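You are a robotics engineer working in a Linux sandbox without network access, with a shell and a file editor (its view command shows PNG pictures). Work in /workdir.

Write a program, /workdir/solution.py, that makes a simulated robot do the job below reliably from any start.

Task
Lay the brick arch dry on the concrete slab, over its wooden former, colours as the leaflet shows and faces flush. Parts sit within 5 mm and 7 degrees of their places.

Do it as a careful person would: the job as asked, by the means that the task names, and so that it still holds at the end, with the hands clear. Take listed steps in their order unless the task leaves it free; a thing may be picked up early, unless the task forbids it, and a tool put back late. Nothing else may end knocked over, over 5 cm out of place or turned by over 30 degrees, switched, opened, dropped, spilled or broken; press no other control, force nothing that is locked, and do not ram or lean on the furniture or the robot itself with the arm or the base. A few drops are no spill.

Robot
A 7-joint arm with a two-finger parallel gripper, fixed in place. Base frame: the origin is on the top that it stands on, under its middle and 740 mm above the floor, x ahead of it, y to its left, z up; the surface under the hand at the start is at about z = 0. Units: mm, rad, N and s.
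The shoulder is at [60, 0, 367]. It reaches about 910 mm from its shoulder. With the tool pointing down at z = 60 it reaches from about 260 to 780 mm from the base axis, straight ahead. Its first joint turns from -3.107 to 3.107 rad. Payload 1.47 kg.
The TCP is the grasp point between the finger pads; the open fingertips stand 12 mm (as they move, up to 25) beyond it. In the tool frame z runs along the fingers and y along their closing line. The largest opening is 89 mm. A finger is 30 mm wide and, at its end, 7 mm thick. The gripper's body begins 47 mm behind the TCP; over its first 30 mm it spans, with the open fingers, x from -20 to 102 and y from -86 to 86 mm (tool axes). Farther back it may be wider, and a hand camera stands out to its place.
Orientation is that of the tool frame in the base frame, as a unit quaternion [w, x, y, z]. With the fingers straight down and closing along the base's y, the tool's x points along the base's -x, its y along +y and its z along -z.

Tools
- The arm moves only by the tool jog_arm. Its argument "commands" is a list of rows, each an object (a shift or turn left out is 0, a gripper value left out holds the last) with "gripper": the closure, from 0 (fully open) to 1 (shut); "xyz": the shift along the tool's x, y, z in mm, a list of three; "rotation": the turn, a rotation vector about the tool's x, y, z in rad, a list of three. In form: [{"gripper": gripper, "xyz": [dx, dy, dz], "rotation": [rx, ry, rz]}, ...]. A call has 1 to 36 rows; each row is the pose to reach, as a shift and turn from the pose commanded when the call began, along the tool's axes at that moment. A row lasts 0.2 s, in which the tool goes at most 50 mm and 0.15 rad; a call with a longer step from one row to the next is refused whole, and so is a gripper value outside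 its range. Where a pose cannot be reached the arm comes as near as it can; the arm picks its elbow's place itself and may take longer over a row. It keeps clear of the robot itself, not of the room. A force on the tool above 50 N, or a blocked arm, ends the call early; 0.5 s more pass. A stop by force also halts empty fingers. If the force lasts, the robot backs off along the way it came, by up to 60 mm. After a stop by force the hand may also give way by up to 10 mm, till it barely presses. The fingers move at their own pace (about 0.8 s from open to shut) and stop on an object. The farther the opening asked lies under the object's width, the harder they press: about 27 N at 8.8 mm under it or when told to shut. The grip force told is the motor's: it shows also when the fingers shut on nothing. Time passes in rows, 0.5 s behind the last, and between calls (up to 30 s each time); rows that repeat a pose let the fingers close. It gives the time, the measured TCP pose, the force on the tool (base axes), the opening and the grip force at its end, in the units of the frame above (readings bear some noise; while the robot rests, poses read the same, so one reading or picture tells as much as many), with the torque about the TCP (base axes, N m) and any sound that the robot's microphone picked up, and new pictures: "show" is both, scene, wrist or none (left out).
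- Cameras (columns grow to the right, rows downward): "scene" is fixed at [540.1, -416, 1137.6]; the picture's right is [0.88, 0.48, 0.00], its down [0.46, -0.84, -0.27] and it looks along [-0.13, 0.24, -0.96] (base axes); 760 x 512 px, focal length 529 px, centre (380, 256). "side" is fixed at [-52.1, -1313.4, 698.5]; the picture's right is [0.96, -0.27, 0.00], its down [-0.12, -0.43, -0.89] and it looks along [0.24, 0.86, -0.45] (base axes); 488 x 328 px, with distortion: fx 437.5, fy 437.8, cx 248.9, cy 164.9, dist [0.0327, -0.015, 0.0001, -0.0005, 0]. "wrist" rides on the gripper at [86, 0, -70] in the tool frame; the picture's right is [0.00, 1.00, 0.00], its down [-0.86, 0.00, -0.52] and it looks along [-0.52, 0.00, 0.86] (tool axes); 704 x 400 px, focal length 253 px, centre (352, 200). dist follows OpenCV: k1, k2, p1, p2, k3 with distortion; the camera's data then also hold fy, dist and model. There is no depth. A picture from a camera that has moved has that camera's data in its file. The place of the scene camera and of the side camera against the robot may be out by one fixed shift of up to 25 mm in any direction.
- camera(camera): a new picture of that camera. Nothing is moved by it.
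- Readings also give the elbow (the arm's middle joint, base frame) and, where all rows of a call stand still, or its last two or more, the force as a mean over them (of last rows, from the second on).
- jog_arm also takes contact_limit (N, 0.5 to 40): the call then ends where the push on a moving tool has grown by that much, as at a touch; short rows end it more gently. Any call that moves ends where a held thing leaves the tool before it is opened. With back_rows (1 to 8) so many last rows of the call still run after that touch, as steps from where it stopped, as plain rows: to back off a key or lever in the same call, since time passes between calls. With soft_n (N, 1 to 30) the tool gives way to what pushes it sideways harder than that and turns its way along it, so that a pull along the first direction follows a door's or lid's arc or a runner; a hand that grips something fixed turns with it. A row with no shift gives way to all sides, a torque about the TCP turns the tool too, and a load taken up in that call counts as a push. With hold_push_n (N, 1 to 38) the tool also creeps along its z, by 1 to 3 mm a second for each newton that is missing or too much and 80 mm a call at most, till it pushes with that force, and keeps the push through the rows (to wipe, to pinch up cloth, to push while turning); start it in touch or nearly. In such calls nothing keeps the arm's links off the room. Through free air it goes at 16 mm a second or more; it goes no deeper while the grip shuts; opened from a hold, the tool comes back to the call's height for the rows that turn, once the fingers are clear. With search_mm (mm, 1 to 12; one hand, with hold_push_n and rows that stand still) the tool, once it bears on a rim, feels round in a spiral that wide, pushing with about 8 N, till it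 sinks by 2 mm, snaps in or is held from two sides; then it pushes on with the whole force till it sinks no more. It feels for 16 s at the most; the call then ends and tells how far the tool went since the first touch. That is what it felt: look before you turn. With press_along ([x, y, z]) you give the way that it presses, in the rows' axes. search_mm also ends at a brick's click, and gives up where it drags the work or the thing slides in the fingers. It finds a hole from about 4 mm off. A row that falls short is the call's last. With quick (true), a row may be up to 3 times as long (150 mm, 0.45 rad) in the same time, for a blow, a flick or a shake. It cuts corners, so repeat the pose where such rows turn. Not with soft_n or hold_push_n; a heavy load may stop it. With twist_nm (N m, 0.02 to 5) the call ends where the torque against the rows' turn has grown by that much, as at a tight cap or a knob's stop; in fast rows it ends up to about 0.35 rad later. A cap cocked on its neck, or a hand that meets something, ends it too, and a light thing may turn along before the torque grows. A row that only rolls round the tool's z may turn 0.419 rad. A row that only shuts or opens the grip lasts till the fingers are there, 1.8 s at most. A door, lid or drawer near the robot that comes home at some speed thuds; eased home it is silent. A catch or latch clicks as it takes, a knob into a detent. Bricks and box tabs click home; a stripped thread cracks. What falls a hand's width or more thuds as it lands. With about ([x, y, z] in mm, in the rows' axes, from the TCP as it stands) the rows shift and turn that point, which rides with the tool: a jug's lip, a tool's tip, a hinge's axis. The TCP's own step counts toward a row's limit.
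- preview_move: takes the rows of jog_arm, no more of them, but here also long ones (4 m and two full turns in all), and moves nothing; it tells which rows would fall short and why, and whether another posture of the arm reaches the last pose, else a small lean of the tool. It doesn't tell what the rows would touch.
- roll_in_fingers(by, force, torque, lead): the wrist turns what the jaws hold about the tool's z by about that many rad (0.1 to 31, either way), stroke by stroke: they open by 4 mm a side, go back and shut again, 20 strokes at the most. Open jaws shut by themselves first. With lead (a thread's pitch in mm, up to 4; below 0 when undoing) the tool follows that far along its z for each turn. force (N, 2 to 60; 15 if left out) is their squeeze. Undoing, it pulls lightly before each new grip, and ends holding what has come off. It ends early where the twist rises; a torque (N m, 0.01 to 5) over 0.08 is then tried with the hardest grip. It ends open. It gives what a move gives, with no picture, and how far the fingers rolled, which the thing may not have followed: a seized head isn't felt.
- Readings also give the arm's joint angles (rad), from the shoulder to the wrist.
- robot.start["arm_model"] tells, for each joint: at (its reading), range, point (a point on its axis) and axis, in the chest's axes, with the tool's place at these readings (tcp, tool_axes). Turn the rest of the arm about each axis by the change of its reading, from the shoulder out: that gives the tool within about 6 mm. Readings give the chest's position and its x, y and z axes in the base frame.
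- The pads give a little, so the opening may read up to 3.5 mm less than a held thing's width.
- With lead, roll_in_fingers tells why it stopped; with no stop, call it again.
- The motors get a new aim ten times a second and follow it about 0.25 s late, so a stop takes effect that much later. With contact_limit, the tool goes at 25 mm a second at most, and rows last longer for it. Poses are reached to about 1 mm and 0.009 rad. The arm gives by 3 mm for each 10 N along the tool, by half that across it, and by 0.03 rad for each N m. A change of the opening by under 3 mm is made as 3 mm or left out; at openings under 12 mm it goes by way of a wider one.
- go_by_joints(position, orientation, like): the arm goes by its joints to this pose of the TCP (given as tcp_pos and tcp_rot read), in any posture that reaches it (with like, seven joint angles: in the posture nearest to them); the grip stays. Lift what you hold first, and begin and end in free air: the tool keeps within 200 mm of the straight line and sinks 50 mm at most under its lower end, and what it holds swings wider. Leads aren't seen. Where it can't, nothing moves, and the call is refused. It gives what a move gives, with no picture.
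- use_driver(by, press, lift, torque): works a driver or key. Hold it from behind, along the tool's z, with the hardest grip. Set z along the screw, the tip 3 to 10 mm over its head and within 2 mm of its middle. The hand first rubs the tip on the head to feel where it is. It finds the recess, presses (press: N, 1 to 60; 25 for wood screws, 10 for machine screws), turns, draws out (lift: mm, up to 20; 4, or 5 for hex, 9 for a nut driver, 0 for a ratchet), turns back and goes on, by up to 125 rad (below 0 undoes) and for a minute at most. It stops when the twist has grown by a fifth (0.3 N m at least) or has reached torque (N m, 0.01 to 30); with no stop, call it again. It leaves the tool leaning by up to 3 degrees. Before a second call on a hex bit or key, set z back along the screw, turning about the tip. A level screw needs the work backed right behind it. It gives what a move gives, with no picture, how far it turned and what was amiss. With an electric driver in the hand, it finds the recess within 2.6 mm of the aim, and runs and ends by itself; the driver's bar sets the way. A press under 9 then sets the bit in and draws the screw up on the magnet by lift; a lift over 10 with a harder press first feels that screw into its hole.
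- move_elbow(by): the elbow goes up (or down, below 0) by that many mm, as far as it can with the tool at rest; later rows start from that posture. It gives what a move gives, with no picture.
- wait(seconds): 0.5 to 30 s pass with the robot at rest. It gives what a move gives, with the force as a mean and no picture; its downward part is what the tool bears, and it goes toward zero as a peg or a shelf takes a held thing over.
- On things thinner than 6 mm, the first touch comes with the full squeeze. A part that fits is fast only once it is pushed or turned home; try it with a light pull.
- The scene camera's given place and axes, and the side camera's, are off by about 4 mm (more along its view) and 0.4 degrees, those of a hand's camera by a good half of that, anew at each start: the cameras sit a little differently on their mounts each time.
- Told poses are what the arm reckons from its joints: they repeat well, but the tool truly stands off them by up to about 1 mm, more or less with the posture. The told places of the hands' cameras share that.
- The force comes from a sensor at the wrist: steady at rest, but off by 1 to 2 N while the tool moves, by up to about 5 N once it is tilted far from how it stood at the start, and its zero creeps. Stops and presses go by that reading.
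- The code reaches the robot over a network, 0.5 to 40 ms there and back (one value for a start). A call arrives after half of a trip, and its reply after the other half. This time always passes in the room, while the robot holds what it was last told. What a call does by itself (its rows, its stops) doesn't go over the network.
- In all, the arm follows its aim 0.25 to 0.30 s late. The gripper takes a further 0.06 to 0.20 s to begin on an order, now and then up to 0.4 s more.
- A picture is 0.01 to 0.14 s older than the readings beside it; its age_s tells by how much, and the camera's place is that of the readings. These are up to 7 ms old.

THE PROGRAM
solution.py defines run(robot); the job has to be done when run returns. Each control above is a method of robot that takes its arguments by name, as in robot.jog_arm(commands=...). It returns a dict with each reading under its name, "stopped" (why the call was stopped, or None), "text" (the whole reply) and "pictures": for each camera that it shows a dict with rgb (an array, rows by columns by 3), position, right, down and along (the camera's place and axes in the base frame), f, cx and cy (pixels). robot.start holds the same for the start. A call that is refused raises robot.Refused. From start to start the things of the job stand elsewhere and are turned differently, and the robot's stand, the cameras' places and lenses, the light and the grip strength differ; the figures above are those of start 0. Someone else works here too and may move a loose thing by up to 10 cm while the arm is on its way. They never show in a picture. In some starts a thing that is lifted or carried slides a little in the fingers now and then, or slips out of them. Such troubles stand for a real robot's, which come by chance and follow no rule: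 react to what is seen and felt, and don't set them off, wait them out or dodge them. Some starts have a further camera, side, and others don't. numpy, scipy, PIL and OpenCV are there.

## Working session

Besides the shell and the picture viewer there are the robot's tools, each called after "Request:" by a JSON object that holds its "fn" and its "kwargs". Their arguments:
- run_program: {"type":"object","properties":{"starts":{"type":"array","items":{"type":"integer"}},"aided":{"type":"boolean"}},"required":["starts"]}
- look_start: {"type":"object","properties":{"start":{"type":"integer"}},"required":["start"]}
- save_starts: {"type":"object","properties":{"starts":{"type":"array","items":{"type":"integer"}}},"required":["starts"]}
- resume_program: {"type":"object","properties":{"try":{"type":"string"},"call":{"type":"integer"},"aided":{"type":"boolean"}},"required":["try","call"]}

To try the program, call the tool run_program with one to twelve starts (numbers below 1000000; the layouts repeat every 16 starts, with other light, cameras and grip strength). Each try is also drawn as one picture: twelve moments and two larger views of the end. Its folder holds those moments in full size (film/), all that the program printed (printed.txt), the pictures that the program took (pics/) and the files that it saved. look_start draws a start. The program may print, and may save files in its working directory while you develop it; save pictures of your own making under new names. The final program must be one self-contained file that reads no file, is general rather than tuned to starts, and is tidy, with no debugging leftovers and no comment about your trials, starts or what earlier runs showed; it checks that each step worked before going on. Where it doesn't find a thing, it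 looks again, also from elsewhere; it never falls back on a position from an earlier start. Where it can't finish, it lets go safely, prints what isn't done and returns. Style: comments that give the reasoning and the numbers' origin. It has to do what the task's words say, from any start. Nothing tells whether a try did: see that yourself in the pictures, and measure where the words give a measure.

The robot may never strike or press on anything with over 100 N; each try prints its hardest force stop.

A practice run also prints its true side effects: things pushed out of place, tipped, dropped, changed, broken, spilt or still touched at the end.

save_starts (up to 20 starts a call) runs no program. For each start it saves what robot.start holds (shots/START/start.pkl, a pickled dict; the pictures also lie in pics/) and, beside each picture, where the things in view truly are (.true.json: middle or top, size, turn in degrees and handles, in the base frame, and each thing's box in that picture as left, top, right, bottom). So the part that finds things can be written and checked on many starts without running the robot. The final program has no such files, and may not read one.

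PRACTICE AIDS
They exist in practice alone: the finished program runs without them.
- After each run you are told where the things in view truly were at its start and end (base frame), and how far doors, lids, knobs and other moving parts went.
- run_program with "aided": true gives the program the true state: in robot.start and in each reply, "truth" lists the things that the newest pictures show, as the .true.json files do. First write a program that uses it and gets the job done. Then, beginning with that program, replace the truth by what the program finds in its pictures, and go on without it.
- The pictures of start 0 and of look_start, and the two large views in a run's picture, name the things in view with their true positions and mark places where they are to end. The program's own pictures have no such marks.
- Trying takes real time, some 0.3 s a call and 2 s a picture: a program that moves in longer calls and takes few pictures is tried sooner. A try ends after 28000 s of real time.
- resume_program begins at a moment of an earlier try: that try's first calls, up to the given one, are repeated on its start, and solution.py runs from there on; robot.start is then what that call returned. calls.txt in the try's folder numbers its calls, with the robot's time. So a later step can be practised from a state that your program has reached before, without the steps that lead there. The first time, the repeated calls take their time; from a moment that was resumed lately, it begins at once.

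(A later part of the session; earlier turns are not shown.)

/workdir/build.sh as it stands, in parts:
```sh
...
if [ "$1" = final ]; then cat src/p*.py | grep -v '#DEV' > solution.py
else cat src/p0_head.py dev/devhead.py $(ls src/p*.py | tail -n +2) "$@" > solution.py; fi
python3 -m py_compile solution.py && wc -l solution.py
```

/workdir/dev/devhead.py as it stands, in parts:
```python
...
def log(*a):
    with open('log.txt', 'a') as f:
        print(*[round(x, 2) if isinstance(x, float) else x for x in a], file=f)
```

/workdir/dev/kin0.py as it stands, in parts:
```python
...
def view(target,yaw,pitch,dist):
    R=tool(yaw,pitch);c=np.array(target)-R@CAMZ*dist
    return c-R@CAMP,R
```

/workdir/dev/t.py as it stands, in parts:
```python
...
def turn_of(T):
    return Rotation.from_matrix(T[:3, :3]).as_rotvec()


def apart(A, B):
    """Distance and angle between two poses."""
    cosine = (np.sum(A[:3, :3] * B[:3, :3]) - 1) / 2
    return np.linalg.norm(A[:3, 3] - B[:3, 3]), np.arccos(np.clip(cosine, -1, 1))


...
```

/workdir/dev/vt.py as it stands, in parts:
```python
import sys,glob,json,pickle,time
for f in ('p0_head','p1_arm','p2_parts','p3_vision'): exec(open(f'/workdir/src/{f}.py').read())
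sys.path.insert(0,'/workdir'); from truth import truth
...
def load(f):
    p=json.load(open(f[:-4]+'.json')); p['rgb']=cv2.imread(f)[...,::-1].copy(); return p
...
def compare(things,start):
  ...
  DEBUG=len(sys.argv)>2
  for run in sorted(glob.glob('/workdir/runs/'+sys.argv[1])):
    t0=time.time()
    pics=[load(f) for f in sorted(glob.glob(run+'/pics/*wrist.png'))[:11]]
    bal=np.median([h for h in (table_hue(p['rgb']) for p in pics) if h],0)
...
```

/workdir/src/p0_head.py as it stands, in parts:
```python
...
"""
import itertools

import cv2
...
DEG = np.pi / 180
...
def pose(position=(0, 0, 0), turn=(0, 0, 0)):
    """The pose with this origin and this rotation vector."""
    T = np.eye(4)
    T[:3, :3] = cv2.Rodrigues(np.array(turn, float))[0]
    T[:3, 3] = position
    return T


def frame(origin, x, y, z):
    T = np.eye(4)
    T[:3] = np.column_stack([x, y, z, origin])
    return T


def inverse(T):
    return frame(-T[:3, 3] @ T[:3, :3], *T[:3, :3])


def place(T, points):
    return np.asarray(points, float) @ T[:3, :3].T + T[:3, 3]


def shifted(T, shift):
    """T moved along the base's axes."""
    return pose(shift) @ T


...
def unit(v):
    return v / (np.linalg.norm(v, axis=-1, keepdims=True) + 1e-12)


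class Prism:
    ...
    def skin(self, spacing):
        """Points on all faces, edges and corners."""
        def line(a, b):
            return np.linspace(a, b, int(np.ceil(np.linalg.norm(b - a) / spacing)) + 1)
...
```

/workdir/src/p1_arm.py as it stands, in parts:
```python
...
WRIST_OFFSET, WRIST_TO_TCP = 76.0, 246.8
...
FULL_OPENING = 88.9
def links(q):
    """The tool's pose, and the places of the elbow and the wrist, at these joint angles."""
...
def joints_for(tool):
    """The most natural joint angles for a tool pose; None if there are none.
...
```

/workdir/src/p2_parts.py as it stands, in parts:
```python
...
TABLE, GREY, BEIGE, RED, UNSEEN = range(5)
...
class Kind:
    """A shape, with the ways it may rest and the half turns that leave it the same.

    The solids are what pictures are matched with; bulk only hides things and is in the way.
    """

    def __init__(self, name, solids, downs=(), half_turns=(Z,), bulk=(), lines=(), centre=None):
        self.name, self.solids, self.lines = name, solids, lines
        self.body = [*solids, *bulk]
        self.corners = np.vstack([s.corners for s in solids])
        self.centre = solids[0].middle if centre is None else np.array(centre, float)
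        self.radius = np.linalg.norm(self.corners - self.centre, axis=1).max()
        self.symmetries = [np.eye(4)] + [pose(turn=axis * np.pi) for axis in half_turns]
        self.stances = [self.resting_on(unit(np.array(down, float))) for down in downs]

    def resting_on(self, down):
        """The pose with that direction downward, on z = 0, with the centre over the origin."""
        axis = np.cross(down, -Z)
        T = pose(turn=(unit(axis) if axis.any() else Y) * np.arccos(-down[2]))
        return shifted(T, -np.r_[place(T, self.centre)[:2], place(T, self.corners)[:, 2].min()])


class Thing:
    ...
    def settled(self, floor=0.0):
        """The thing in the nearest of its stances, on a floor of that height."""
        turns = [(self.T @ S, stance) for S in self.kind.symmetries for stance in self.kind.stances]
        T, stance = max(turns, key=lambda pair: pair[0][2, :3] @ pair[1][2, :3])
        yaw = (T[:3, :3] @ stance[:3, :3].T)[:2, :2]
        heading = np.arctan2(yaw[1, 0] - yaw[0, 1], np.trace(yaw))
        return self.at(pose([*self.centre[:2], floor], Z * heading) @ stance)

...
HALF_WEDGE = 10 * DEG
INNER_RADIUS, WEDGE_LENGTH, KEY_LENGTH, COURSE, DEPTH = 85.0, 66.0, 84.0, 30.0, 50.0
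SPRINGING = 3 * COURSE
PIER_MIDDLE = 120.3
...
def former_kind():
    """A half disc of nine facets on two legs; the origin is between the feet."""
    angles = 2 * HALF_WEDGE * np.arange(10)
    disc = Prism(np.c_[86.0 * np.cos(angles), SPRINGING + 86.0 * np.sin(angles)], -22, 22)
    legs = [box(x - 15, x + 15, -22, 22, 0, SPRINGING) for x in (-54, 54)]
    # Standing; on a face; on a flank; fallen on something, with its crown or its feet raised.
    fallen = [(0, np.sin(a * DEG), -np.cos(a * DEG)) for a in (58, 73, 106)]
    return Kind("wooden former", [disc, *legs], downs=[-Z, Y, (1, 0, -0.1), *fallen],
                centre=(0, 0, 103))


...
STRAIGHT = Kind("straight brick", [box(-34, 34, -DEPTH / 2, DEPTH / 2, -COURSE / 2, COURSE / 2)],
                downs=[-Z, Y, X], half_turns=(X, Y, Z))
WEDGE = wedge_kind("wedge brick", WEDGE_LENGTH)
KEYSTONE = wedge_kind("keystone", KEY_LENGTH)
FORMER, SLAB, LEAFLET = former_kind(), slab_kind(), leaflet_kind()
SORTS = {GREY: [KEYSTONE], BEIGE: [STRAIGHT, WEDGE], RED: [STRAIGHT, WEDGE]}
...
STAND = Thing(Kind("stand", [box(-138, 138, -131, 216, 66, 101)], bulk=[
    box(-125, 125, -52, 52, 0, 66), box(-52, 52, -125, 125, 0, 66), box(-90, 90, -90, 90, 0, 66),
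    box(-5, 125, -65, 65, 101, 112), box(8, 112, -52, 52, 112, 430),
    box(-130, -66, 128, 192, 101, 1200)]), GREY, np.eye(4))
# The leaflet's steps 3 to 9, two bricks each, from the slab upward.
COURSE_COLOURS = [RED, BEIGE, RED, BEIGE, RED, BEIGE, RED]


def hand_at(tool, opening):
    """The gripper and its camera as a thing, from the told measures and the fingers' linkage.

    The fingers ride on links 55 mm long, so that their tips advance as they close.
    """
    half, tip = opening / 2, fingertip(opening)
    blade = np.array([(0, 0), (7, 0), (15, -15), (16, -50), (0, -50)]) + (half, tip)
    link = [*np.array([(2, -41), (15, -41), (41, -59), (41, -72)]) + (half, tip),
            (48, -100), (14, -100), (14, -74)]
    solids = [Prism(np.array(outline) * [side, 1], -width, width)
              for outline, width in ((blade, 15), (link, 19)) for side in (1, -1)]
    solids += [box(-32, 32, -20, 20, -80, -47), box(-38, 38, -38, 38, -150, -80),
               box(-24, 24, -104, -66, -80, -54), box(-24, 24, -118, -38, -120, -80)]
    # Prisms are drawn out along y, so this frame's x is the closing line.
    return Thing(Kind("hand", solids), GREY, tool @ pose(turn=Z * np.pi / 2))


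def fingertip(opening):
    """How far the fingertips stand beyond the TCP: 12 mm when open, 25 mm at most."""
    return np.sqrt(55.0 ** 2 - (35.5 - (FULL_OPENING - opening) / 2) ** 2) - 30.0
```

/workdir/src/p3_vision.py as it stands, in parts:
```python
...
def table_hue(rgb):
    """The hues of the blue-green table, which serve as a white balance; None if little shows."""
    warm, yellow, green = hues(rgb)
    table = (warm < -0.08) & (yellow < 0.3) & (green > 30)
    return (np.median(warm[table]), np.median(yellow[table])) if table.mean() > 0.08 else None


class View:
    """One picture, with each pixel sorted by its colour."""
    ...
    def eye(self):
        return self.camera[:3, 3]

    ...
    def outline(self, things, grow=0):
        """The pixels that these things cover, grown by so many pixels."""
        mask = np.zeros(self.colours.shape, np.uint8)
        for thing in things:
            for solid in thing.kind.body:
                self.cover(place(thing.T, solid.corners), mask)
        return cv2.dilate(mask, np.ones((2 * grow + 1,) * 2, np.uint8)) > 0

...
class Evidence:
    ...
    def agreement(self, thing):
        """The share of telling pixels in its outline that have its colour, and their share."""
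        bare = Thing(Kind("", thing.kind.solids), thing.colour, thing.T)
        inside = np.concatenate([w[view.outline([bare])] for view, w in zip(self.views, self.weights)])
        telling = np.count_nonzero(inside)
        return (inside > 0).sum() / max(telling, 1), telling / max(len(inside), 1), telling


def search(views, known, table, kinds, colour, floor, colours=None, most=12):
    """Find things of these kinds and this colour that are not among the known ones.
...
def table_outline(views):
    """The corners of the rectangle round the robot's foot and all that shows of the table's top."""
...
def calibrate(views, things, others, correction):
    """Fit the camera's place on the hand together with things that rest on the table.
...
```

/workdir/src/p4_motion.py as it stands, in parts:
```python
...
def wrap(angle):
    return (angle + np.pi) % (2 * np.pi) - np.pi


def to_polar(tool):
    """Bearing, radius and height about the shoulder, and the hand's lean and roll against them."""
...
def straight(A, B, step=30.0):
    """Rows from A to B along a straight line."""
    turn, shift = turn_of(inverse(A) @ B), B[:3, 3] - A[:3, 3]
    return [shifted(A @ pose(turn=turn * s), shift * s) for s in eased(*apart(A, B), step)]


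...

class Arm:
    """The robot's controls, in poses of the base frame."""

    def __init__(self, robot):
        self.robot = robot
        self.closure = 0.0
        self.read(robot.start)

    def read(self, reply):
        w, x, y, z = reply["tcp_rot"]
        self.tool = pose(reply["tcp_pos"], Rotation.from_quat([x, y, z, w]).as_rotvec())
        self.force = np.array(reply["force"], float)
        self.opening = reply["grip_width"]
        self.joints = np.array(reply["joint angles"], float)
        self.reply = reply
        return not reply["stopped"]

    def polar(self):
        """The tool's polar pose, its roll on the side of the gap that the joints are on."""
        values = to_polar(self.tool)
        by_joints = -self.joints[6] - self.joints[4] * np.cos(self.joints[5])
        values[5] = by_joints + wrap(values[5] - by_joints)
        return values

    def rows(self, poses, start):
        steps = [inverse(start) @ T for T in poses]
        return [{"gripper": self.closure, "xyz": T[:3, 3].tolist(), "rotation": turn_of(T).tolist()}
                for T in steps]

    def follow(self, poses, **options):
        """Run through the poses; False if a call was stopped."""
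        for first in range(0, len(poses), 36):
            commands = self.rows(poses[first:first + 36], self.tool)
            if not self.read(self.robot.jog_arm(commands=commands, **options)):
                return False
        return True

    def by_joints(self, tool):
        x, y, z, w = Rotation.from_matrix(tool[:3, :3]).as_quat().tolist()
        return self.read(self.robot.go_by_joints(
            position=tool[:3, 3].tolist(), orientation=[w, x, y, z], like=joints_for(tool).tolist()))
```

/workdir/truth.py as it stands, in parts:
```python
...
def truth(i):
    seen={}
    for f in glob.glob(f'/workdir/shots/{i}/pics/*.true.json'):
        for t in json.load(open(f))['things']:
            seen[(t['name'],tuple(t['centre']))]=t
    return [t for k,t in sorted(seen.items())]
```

View /workdir/v/a.png

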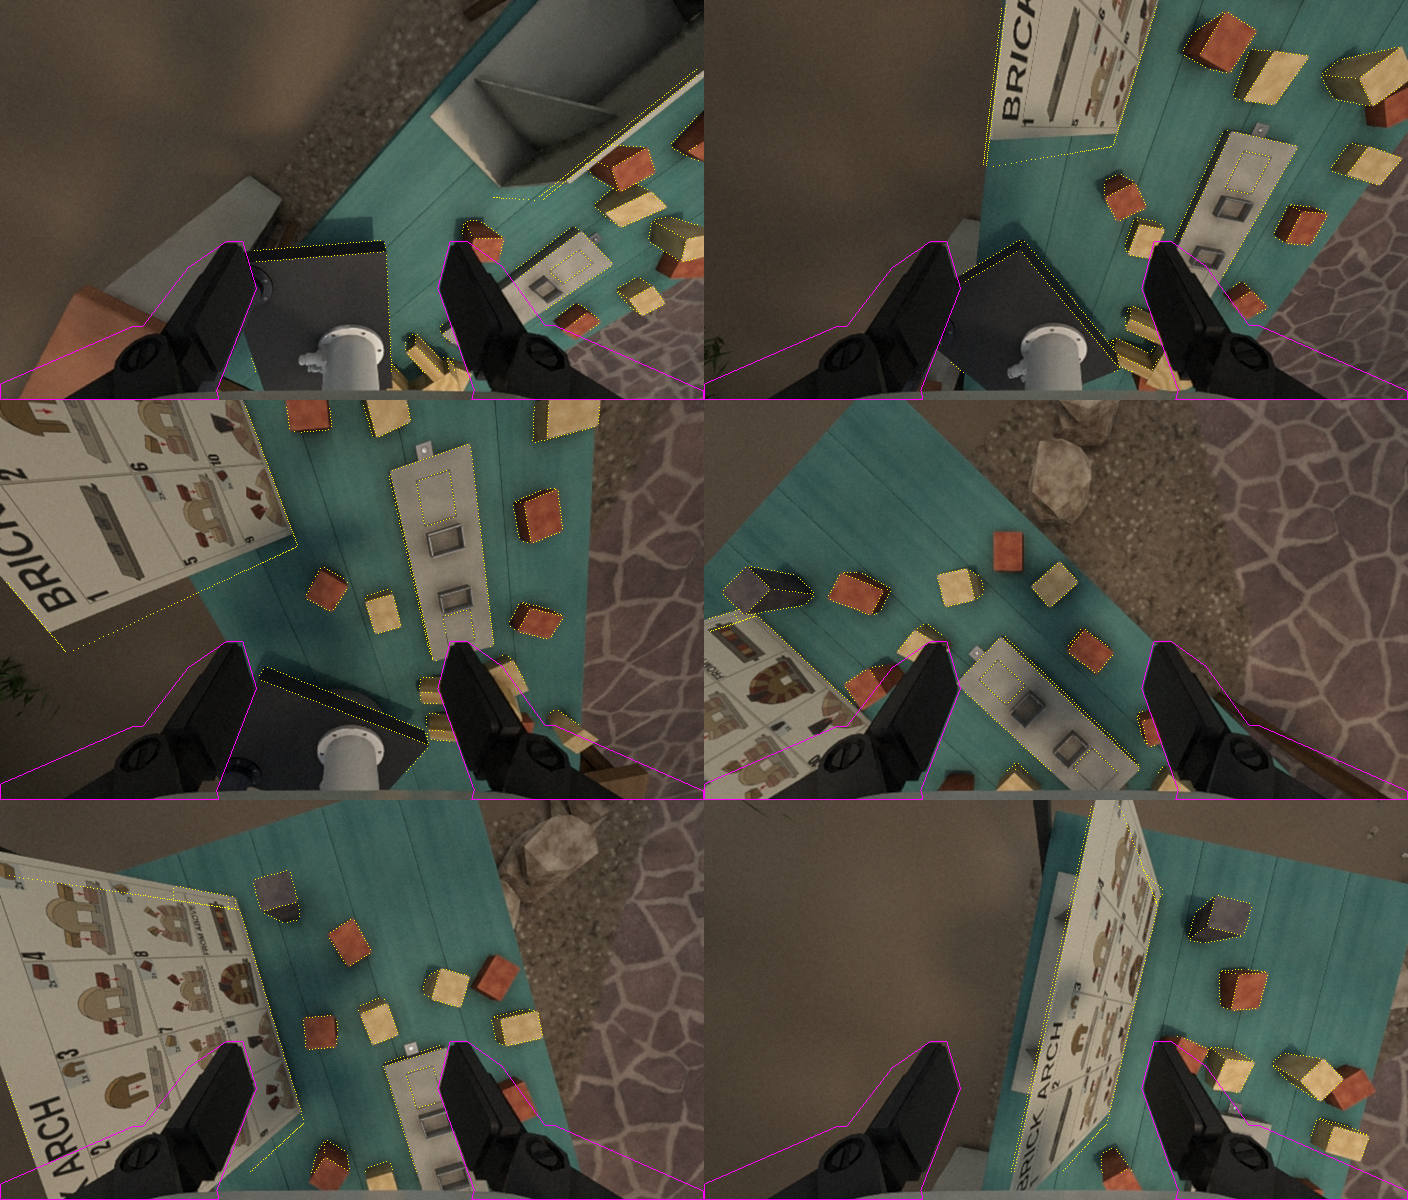

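```bash
cd /workdir && python3 - <<'EOF'
s=open('src/p0_head.py').read()
s=s.replace("import itertools\n","import functools\nimport itertools\n")
open('src/p0_head.py','w').write(s)

s=open('src/p2_parts.py').read()
s=s.replace('''    The solids are what pictures are matched with; bulk only hides things and is in the way.
    """

    def __init__(self, name, solids, downs=(), half_turns=(Z,), bulk=(), lines=(), centre=None):
        self.name, self.solids, self.lines = name, solids, lines
''','''    The solids are what pictures are matched with; bulk only hides things and is in the way.
    Each hold is a solid, a point in it and the axis along which the fingers may close there.
    """

    def __init__(self, name, solids, downs=(), half_turns=(Z,), bulk=(), lines=(), centre=None,
                 holds=None):
        self.name, self.solids, self.lines = name, solids, lines
        self.holds = holds or [(solids[0], solids[0].middle, axis) for axis in (X, Y, Z)]
''')
s=s.replace('''    return Kind("wooden former", [disc, *legs], downs=[-Z, Y, (1, 0, -0.1), *fallen],
                centre=(0, 0, 103))''','''    holds = [(disc, (58 * np.cos(a), 0, SPRINGING + 58 * np.sin(a)), Y) for a in angles[1:] - 10 * DEG]
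    holds += [(leg, (leg.middle[0], 0, z), X) for leg in legs for z in (45, 60)]
    return Kind("wooden former", [disc, *legs], downs=[-Z, Y, (1, 0, -0.1), *fallen],
                centre=(0, 0, 103), holds=holds)''')
s=s.replace('''COURSE_COLOURS = [RED, BEIGE, RED, BEIGE, RED, BEIGE, RED]
''','''COURSE_COLOURS = [RED, BEIGE, RED, BEIGE, RED, BEIGE, RED]


class Seat(Thing):
    """Where a part is to end, and the way by which it leaves there without rubbing."""

    def __init__(self, kind, colour, T, way_out):
        super().__init__(kind, colour, T)
        self.way_out = unit(np.array(way_out, float))


def arch_seats(slab):
    """The seats in the leaflet's order: the former, both sides course by course, the keystone."""
    def ring(angle, length):
        return pose(Z * SPRINGING, Y * (np.pi / 2 - angle)) @ pose(Z * (INNER_RADIUS + length / 2))

    seats = [Seat(FORMER, BEIGE, slab, Z)]
    for course, colour in enumerate(COURSE_COLOURS):
        for half in (slab, slab @ pose(turn=Z * np.pi)):
            if course < 3:      # slightly from outside, past the former's widest point
                T = half @ pose([PIER_MIDDLE, 0, COURSE * (course + 0.5)])
                seats.append(Seat(STRAIGHT, colour, T, T[:3, :3] @ (0.3, 0, 1)))
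            else:               # between the former and the brick below
                T = half @ ring((2 * course - 5) * HALF_WEDGE, WEDGE_LENGTH)
                seats.append(Seat(WEDGE, colour, T, T[:3, :3] @ (-1, 0, 0.8)))
    return seats + [Seat(KEYSTONE, GREY, slab @ ring(np.pi / 2, KEY_LENGTH), Z)]
''')
open('src/p2_parts.py','w').write(s)

s=open('src/p3_vision.py').read()
s=s.replace('''        """The pixels that these things cover, grown by so many pixels."""''','''        """The pixels that these things cover, grown (or shrunk) by so many pixels."""''')
s=s.replace('''        return cv2.dilate(mask, np.ones((2 * grow + 1,) * 2, np.uint8)) > 0''','''        change = cv2.dilate if grow > 0 else cv2.erode
        return change(mask, np.ones((2 * abs(grow) + 1,) * 2, np.uint8)) > 0''')
s=s.replace("w[view.outline([bare])]","w[view.outline([bare], -2)]")
open('src/p3_vision.py','w').write(s)
EOF
cat > src/p5_plan.py <<'EOF'


# ---------------------------------------------------------------------------------------------
# Planning
# ---------------------------------------------------------------------------------------------

HOVER = 70.0        # from this far back the camera sees a part whole, and all round it
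OFFER = 30.0        # a part is held this far off its seat while both are measured
LIFT = 50.0


@functools.cache
def hand_points(opening):
    """Points all over the hand, in the tool frame, and the leeway that each one needs."""
    hand = hand_at(np.eye(4), opening)
    fingers, body = hand.kind.solids[:2], hand.kind.solids[2:]
    groups = [s.skin(6) for s in fingers] + [s.skin(15) for s in body]
    leeway = np.concatenate([np.full(len(g), 0 if k < 2 else 4) for k, g in enumerate(groups)])
    return place(hand.T, np.vstack(groups)), leeway


@functools.cache
def skin_of(kind):
    return np.vstack([solid.skin(10) for solid in kind.solids])


class Obstacles:
    """The table's top and some things, for asking how near the robot would come to them."""

    def __init__(self, things):
        solids = [(thing.T, solid) for thing in things for solid in thing.kind.body]
        self.planes = [np.c_[s.normals @ T[:3, :3].T, s.offsets + s.normals @ T[:3, :3].T @ T[:3, 3]]
                       for T, s in solids]
        self.middles = np.array([place(T, s.middle) for T, s in solids])
        self.radii = np.array([s.radius for _, s in solids])

    def gap(self, points, leeway=0, table=True):
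        """The least distance of the points, less their leeway; 40 mm stands for plenty."""
        middle = (points.max(0) + points.min(0)) / 2
        reach = (np.linalg.norm(points - middle, axis=1) + leeway).max()
        least = min((points[:, 2] - leeway).min(), 40) if table else 40
        apart_by = np.linalg.norm(self.middles - middle, axis=1) - self.radii - reach
        for k in np.flatnonzero(apart_by < least):
            planes = self.planes[k]
            least = min(least, ((planes[:, :3] @ points.T - planes[:, 3:]).max(0) - leeway).min())
        return least

    def hand_gap(self, tool, opening):
        points, leeway = hand_points(2 * round(opening / 2))
        return self.gap(place(tool, points), leeway)

    def arm_gap(self, tool):
        """The same for the wrist and the forearm, as a chain of balls; -1 if out of reach."""
        joints = joints_for(tool)
        if joints is None:
            return -1
        _, elbow, wrist = links(joints)
        flange, knuckle = place(tool, [-Z * 170, -Z * WRIST_TO_TCP])
        balls = np.vstack([np.linspace(flange, knuckle, 3), np.linspace(wrist, elbow, 7)[:5]])
        return self.gap(balls, np.array([44, 46, 50, 58, 60, 66, 72, 78]))


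class Grasp:
    """The tool's pose in a part's frame, the width there, and the share of the pads that bears."""

    def __init__(self, T, width, bearing, middle):
        self.T, self.width, self.bearing, self.middle = T, width, bearing, middle
        self.opening = min(width + 18, FULL_OPENING)


@functools.cache
def grasps_of(kind):
    """All the ways to pinch a kind of part, every 10 degrees round each closing line."""
    pad = np.array(list(itertools.product(np.linspace(-13, 13, 5), [0], np.linspace(-35, -2, 7))))
    grasps = []
    for solid, anchor, axis in kind.holds:
        for y, angle in itertools.product((axis, -axis), np.arange(0, 360, 10) * DEG):
            z = pose(turn=axis * angle)[:3, :3] @ np.roll(axis, 1)
            rate = solid.normals @ y
            for across, depth in itertools.product((0, -7, 7, -14, 14), (3, 7, 10.5, 15, 20)):
                tips = frame(anchor + across * np.cross(y, z) + depth * z, np.cross(y, z), y, z)
                points = place(tips, pad)
                room = solid.offsets - points @ solid.normals.T
                half = (room[:, rate > 0.5] / rate[rate > 0.5]).min(1) * (room.min(1) > 0)
                bears = half > max(half.max() - 2.5, 0)     # the pads give by about that much
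                width = 2 * half.max()
                if bears.mean() > 0.3 and width < FULL_OPENING - 4:
                    grasps.append(Grasp(tips @ pose(-Z * fingertip(width)), width, bears.mean(),
                                        points[bears].mean(0)))
    return grasps


def offered(seat):
    """The pose in which a part waits before its seat."""
    return shifted(seat.T, OFFER * seat.way_out)


def pick_gap(part, grasp, others, everything):
    """The least room on the way to a part, round the closing fingers and on lifting it."""
    tool = part.T @ grasp.T
    hover, lifted = tool @ pose(-Z * HOVER), shifted(tool, Z * LIFT)
    yield others.hand_gap(tool, grasp.width)
    yield everything.hand_gap(tool, grasp.opening) + 3 * (grasp.opening == FULL_OPENING)
    yield from (others.arm_gap(T) for T in (tool, hover, lifted))
    for share in (0.25, 0.6, 1):
        yield others.hand_gap(tool @ pose(-Z * HOVER * share), grasp.opening)
        yield others.hand_gap(shifted(tool, Z * LIFT * share), grasp.width)


def put_gap(seat, held, width, others):
    """The same for setting a part down, held in this pose of the tool frame, and leaving it."""
    tool = seat.T @ inverse(held)
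    offer, hover = offered(seat) @ inverse(held), tool @ pose(-Z * HOVER)
    yield others.hand_gap(tool, width)
    yield others.hand_gap(tool, width + 14)
    yield from (others.arm_gap(T) for T in (tool, offer, hover))
    for share in (0.25, 0.6, 1):
        yield others.hand_gap(shifted(tool, OFFER * share * seat.way_out), width)
        yield others.hand_gap(tool @ pose(-Z * HOVER * share), width + 14)


def least(gaps, needed=2.5):
    """The least of the gaps; gives up at the first that is too narrow."""
    result = np.inf
    for gap in gaps:
        result = min(result, gap)
        if result < needed:
            return -np.inf
    return result


def best_move(part, seats, things, barred=(), limit=np.inf):
    """The cheapest (cost, grasp, seat) that takes a part to one of the seats; None if none does.

    The cost counts against a leaning hand, little pad on the part, a long lever to its centre
    of mass and narrow gaps.
    """
    rest = [thing for thing in things if thing is not part]
    others, everything = Obstacles(rest), Obstacles([*rest, part])
    grasps = [grasp for grasp in grasps_of(part.kind) if grasp not in barred]
    fingers = np.array([grasp.T[:3, 2] for grasp in grasps])
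    levers = np.array([grasp.middle for grasp in grasps]) - part.kind.centre
    weakness = 1.5 * (1 - np.array([grasp.bearing for grasp in grasps]))

    def strain(T):
        lean = np.arccos(np.clip(-fingers @ T[2, :3], -1, 1))
        lever = np.linalg.norm(levers @ T[:2, :3].T, axis=1) / part.kind.radius
        return np.where(lean < 70 * DEG, lean ** 2, np.inf) + 2 * lever ** 2

    ends = [Seat(seat.kind, seat.colour, seat.T @ S, seat.way_out)
            for seat in seats for S in part.kind.symmetries]
    costs = np.array([weakness + strain(part.T) + strain(end.T) for end in ends])
    at_pick = functools.cache(lambda grasp: least(pick_gap(part, grasp, others, everything)))
    best = None
    for index in np.argsort(costs, axis=None):
        end, grasp, cost = ends[index // len(grasps)], grasps[index % len(grasps)], costs.flat[index]
        if cost >= limit:
            break
        if at_pick(grasp) > 0:
            gaps = np.array([at_pick(grasp), least(put_gap(end, inverse(grasp.T), grasp.width, others))])
            cost += (0.6 * (1 - gaps.clip(-1e9, 6) / 6) ** 2 * 4).sum()
            if gaps[1] > 0 and cost < limit:
                best, limit = (cost, grasp, end), cost
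    return best
EOF
cat > dev/layouts.py <<'EOF'
# true layouts + slab/leaflet/table poses from scene pictures -> v/layouts.pkl
import sys; sys.argv=sys.argv[:1]
exec(open('/workdir/dev/vt.py').read().split("if __name__")[0])
def true_things(i):
    out=[]
    for t in truth(i):
        col={'red':RED,'beige':BEIGE,'grey':GREY,'wooden':BEIGE}[t['name'].split()[0]]
        k=FORMER if 'former' in t['name'] else KEYSTONE if 'key' in t['name'] else WEDGE if 'wedge' in t['name'] else STRAIGHT
        out.append((k,col,t))
    return out
if __name__=='__main__':
    print(truth(0)[0], [t for t in truth(4) if 'former' in t['name']], [t for t in truth(0) if t['tilt']==80][0])
EOF
cd dev && python3 layouts.py
```

```text
{'name': 'beige straight brick', 'centre': [252.0, -405.0, 15.0], 'size': [68.0, 50.0, 30.0], 'yaw': -64.0, 'tilt': 0, 'foot_top_z': [0.0, 30.0], 'box': [246, 316, 276, 351]} [{'name': 'wooden former', 'centre': [211.0, -198.0, 50.0], 'size': [169.0, 44.0, 175.0], 'yaw': 43.0, 'tilt': 70, 'foot_top_z': [0.0, 101.0], 'box': [197, 142, 292, 230]}] {'name': 'beige wedge brick', 'centre': [286.0, -284.0, 20.0], 'size': [53.0, 50.0, 66.0], 'yaw': 14.0, 'tilt': 80, 'foot_top_z': [-11.0, 52.0], 'box': [287, 274, 323, 308]}
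```

```bash
cd /workdir && rm dev/layouts.py && python3 - <<'EOF'
s=open('src/p4_motion.py').read()
old=s[s.index('class Arm:'):]
new='''class Arm:
    """The robot's controls, in poses of the base frame."""

    def __init__(self, robot):
        self.robot = robot
        self.closure = 0.0
        self.read(robot.start)
        self.aim = self.tool

    def read(self, reply):
        w, x, y, z = reply["tcp_rot"]
        self.tool = pose(reply["tcp_pos"], Rotation.from_quat([x, y, z, w]).as_rotvec())
        self.force = np.array(reply["force"], float)
        self.opening = reply["grip_width"]
        self.joints = np.array(reply["joint angles"], float)
        self.stopped = reply["stopped"]
        self.time = reply["t"]  #DEV

    def polar(self):
        """The tool's polar pose, its roll on the side of the gap that the joints are on."""
        values = to_polar(self.tool)
        by_joints = -self.joints[6] - self.joints[4] * np.cos(self.joints[5])
        values[5] = by_joints + wrap(values[5] - by_joints)
        return values

    def follow(self, poses, **options):
        """Run through the poses; False if the arm was stopped or fell short."""
        for first in range(0, len(poses), 36):
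            batch = poses[first:first + 36]
            steps = [inverse(self.aim) @ T for T in batch]
            self.read(self.robot.jog_arm(commands=[
                {"gripper": self.closure, "xyz": T[:3, 3].tolist(), "rotation": turn_of(T).tolist()}
                for T in steps], **options))
            distance, angle = apart(self.tool, batch[-1])
            log('    jog', self.time, len(batch), self.tool[:3, 3], 'err', self.tool[:3, 3] - batch[-1][:3, 3], angle * 1000, 'F', self.force, 'w', self.opening, self.stopped or '')  #DEV
            if self.stopped or distance > 8 or angle > 0.06:
                self.aim = self.tool
                return False
            self.aim = batch[-1]
        return True

    def line(self, goal, step=30.0, **options):
        return self.follow([*straight(self.aim, goal, step), goal], **options)

    def set_opening(self, opening):
        """The closures were read off the gripper at a few openings."""
        self.closure = float(np.interp(opening, [0, 36, 52.8, 70.7, 88.8], [1, 0.6, 0.4, 0.2, 0]))

    def grip(self, opening):
        self.set_opening(opening)
        return self.follow([self.aim])

    def picture(self):
        return self.robot.camera(camera="wrist")["pictures"]["wrist"]
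'''
s=s.replace(old,new); open('src/p4_motion.py','w').write(s)
EOF
cat > dev/pt.py <<'EOF'
import sys; args=sys.argv[1:]; sys.argv=sys.argv[:1]
exec(open('/workdir/dev/vt.py').read().split("if __name__")[0])
for f in ('p4_motion','p5_plan'): exec(open(f'/workdir/src/{f}.py').read())
import os
fl=lambda p:0*p[:,0]
KINDS=[STRAIGHT,WEDGE,KEYSTONE,FORMER,SLAB,LEAFLET]
for run in sorted(glob.glob('/workdir/runs/'+args[0])):
    st=int(run.split('start')[1])
    if not os.path.exists(run+'/world.pkl'):
        pics=[load(f) for f in sorted(glob.glob(run+'/pics/*wrist.png'))[1:]]
        if st==8: pics=pics[:7]+pics[14:]
        bal=np.median([h for h in (table_hue(p['rgb']) for p in pics) if h],0)
        views=[View(p,bal,opening=88.9) for p in pics]
        table=table_outline(views); known=[STAND]
        s=search(views[:-5],known,table,[SLAB],GREY,fl,None,1)[0].settled()
        m=calibrate(views,[s],known,np.eye(4)); known.append(s)
        known+=search(views,known,table,[LEAFLET],GREY,fl,[GREY,BEIGE,RED],1)
        known+=search(views,known,table,[FORMER],BEIGE,fl,None,1)
        for c in (RED,BEIGE,GREY): known+=search(views,known,table,SORTS[c],c,fl,None,{RED:8,BEIGE:6,GREY:1}[c])
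        print(compare(known,st))
        pickle.dump((table,[(KINDS.index(k.kind),k.colour,k.T) for k in known[1:]]),open('/workdir/v/world%d.pkl'%st,'wb'))
        os.system('cp /workdir/v/world%d.pkl %s/world.pkl'%(st,run))
    table,w=pickle.load(open(run+'/world.pkl','rb'))
    things=[STAND]+[Thing(KINDS[k],c,T) for k,c,T in w]
    slab=[t for t in things if t.kind is SLAB][0]; loose=[t for t in things if t.kind in KINDS[:4]]
    print(run)
    for seat in arch_seats(slab.T):
        t0=time.time(); best=None
        for part in [p for p in loose if p.kind is seat.kind and p.colour==seat.colour]:
            m=best_move(part,[seat],things,limit=best[0] if best else np.inf)
            if m: best=(*m,part)
        if best:
            c,g,end,part=best; lean=lambda T: round(np.degrees(np.arccos(-(T@g.T)[2,2])))
            print(' ',seat,part.centre.round(),round(c,2),round(g.width),round(g.bearing,2),lean(part.T),lean(end.T),round(time.time()-t0,1))
            things.remove(part); loose.remove(part)
        else: print(' ',seat,'NONE',round(time.time()-t0,1))
        things.append(seat)
EOF
cd dev; python3 pt.py '006_start[48]'
```

```text
(16, array([ 1.11,  0.21, -0.05]), array([0.84, 0.45, 0.83]), [('wooden former', [211.0, -198.0, 50.0], 'wooden former', 3.7, 73, -1)])
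/workdir/runs/006_start4
  wooden former [ 219. -208.   51.] 2.98 30 0.83 23 50 3.3
  red straight brick [576. -74.  15.] 0.69 50 0.6 10 10 1.6
  red straight brick [ 431. -204.   15.] 1.03 50 0.57 0 0 2.0
  beige straight brick [699. -11.  15.] 0.64 50 0.57 0 0 0.3
  beige straight brick [313.  64.  15.] 1.4 50 0.43 10 10 0.9
  red straight brick [759.  70.  15.] 0.64 50 0.57 0 0 0.2
  red straight brick [ 197. -366.   15.] 3.24 50 0.34 60 60 0.8
  beige wedge brick [ 303. -233.   21.] 0.23 50 0.89 10 10 0.8
  beige wedge brick [591. 225.  21.] 0.48 50 0.74 10 10 0.2
  red wedge brick [ 142. -307.   21.] 0.23 50 0.97 0 20 0.4
  red wedge brick [692. 337.  21.] 0.46 50 0.89 0 20 0.8
  beige wedge brick [ 261. -446.   36.] 0.32 50 0.97 20 20 0.3
  beige wedge brick [696. 150.  36.] 0.38 50 1.0 10 30 0.1
  red wedge brick [531. 306.  36.] 0.13 50 0.97 10 10 0.4
  red wedge brick [319. 178.  36.] 0.13 50 0.97 10 10 0.2
  grey keystone NONE 0.9
(16, array([ 0.62, -0.65,  0.28]), array([0.35, 0.44, 0.22]), [])
/workdir/runs/006_start8
  wooden former [ 216. -207.  103.] 0.08 44 1.0 10 10 0.2
  red straight brick [ 452. -106.   15.] 1.88 50 0.57 40 40 5.7
  red straight brick [472. 182.  15.] 0.69 50 0.6 10 10 0.6
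  beige straight brick [420.  34.  15.] 2.34 50 0.49 50 50 0.8
  beige straight brick [506. 684.  15.] 2.35 50 0.49 50 50 0.4
  red straight brick [454. 331.  15.] 1.84 50 0.49 20 20 2.9
  red straight brick [210. 472.  15.] 0.64 50 0.57 0 0 0.2
  beige wedge brick [352. 491.  21.] 0.47 50 0.86 20 20 0.8
  beige wedge brick [392. 113.  36.] 1.13 50 0.94 40 40 0.5
  red wedge brick [373. 611.  21.] 0.22 50 0.97 0 20 0.1
  red wedge brick [ 324. -127.   21.] 0.24 50 0.89 10 10 0.1
  beige wedge brick [455. 502.  36.] 0.32 50 0.97 20 20 0.1
  beige wedge brick NONE 0.4
  red wedge brick [154. 264.  36.] 0.13 50 0.97 10 10 0.2
  red wedge brick NONE 0.8
  grey keystone [214. 615.  47.] 0.0 50 1.0 0 0 0.1
```

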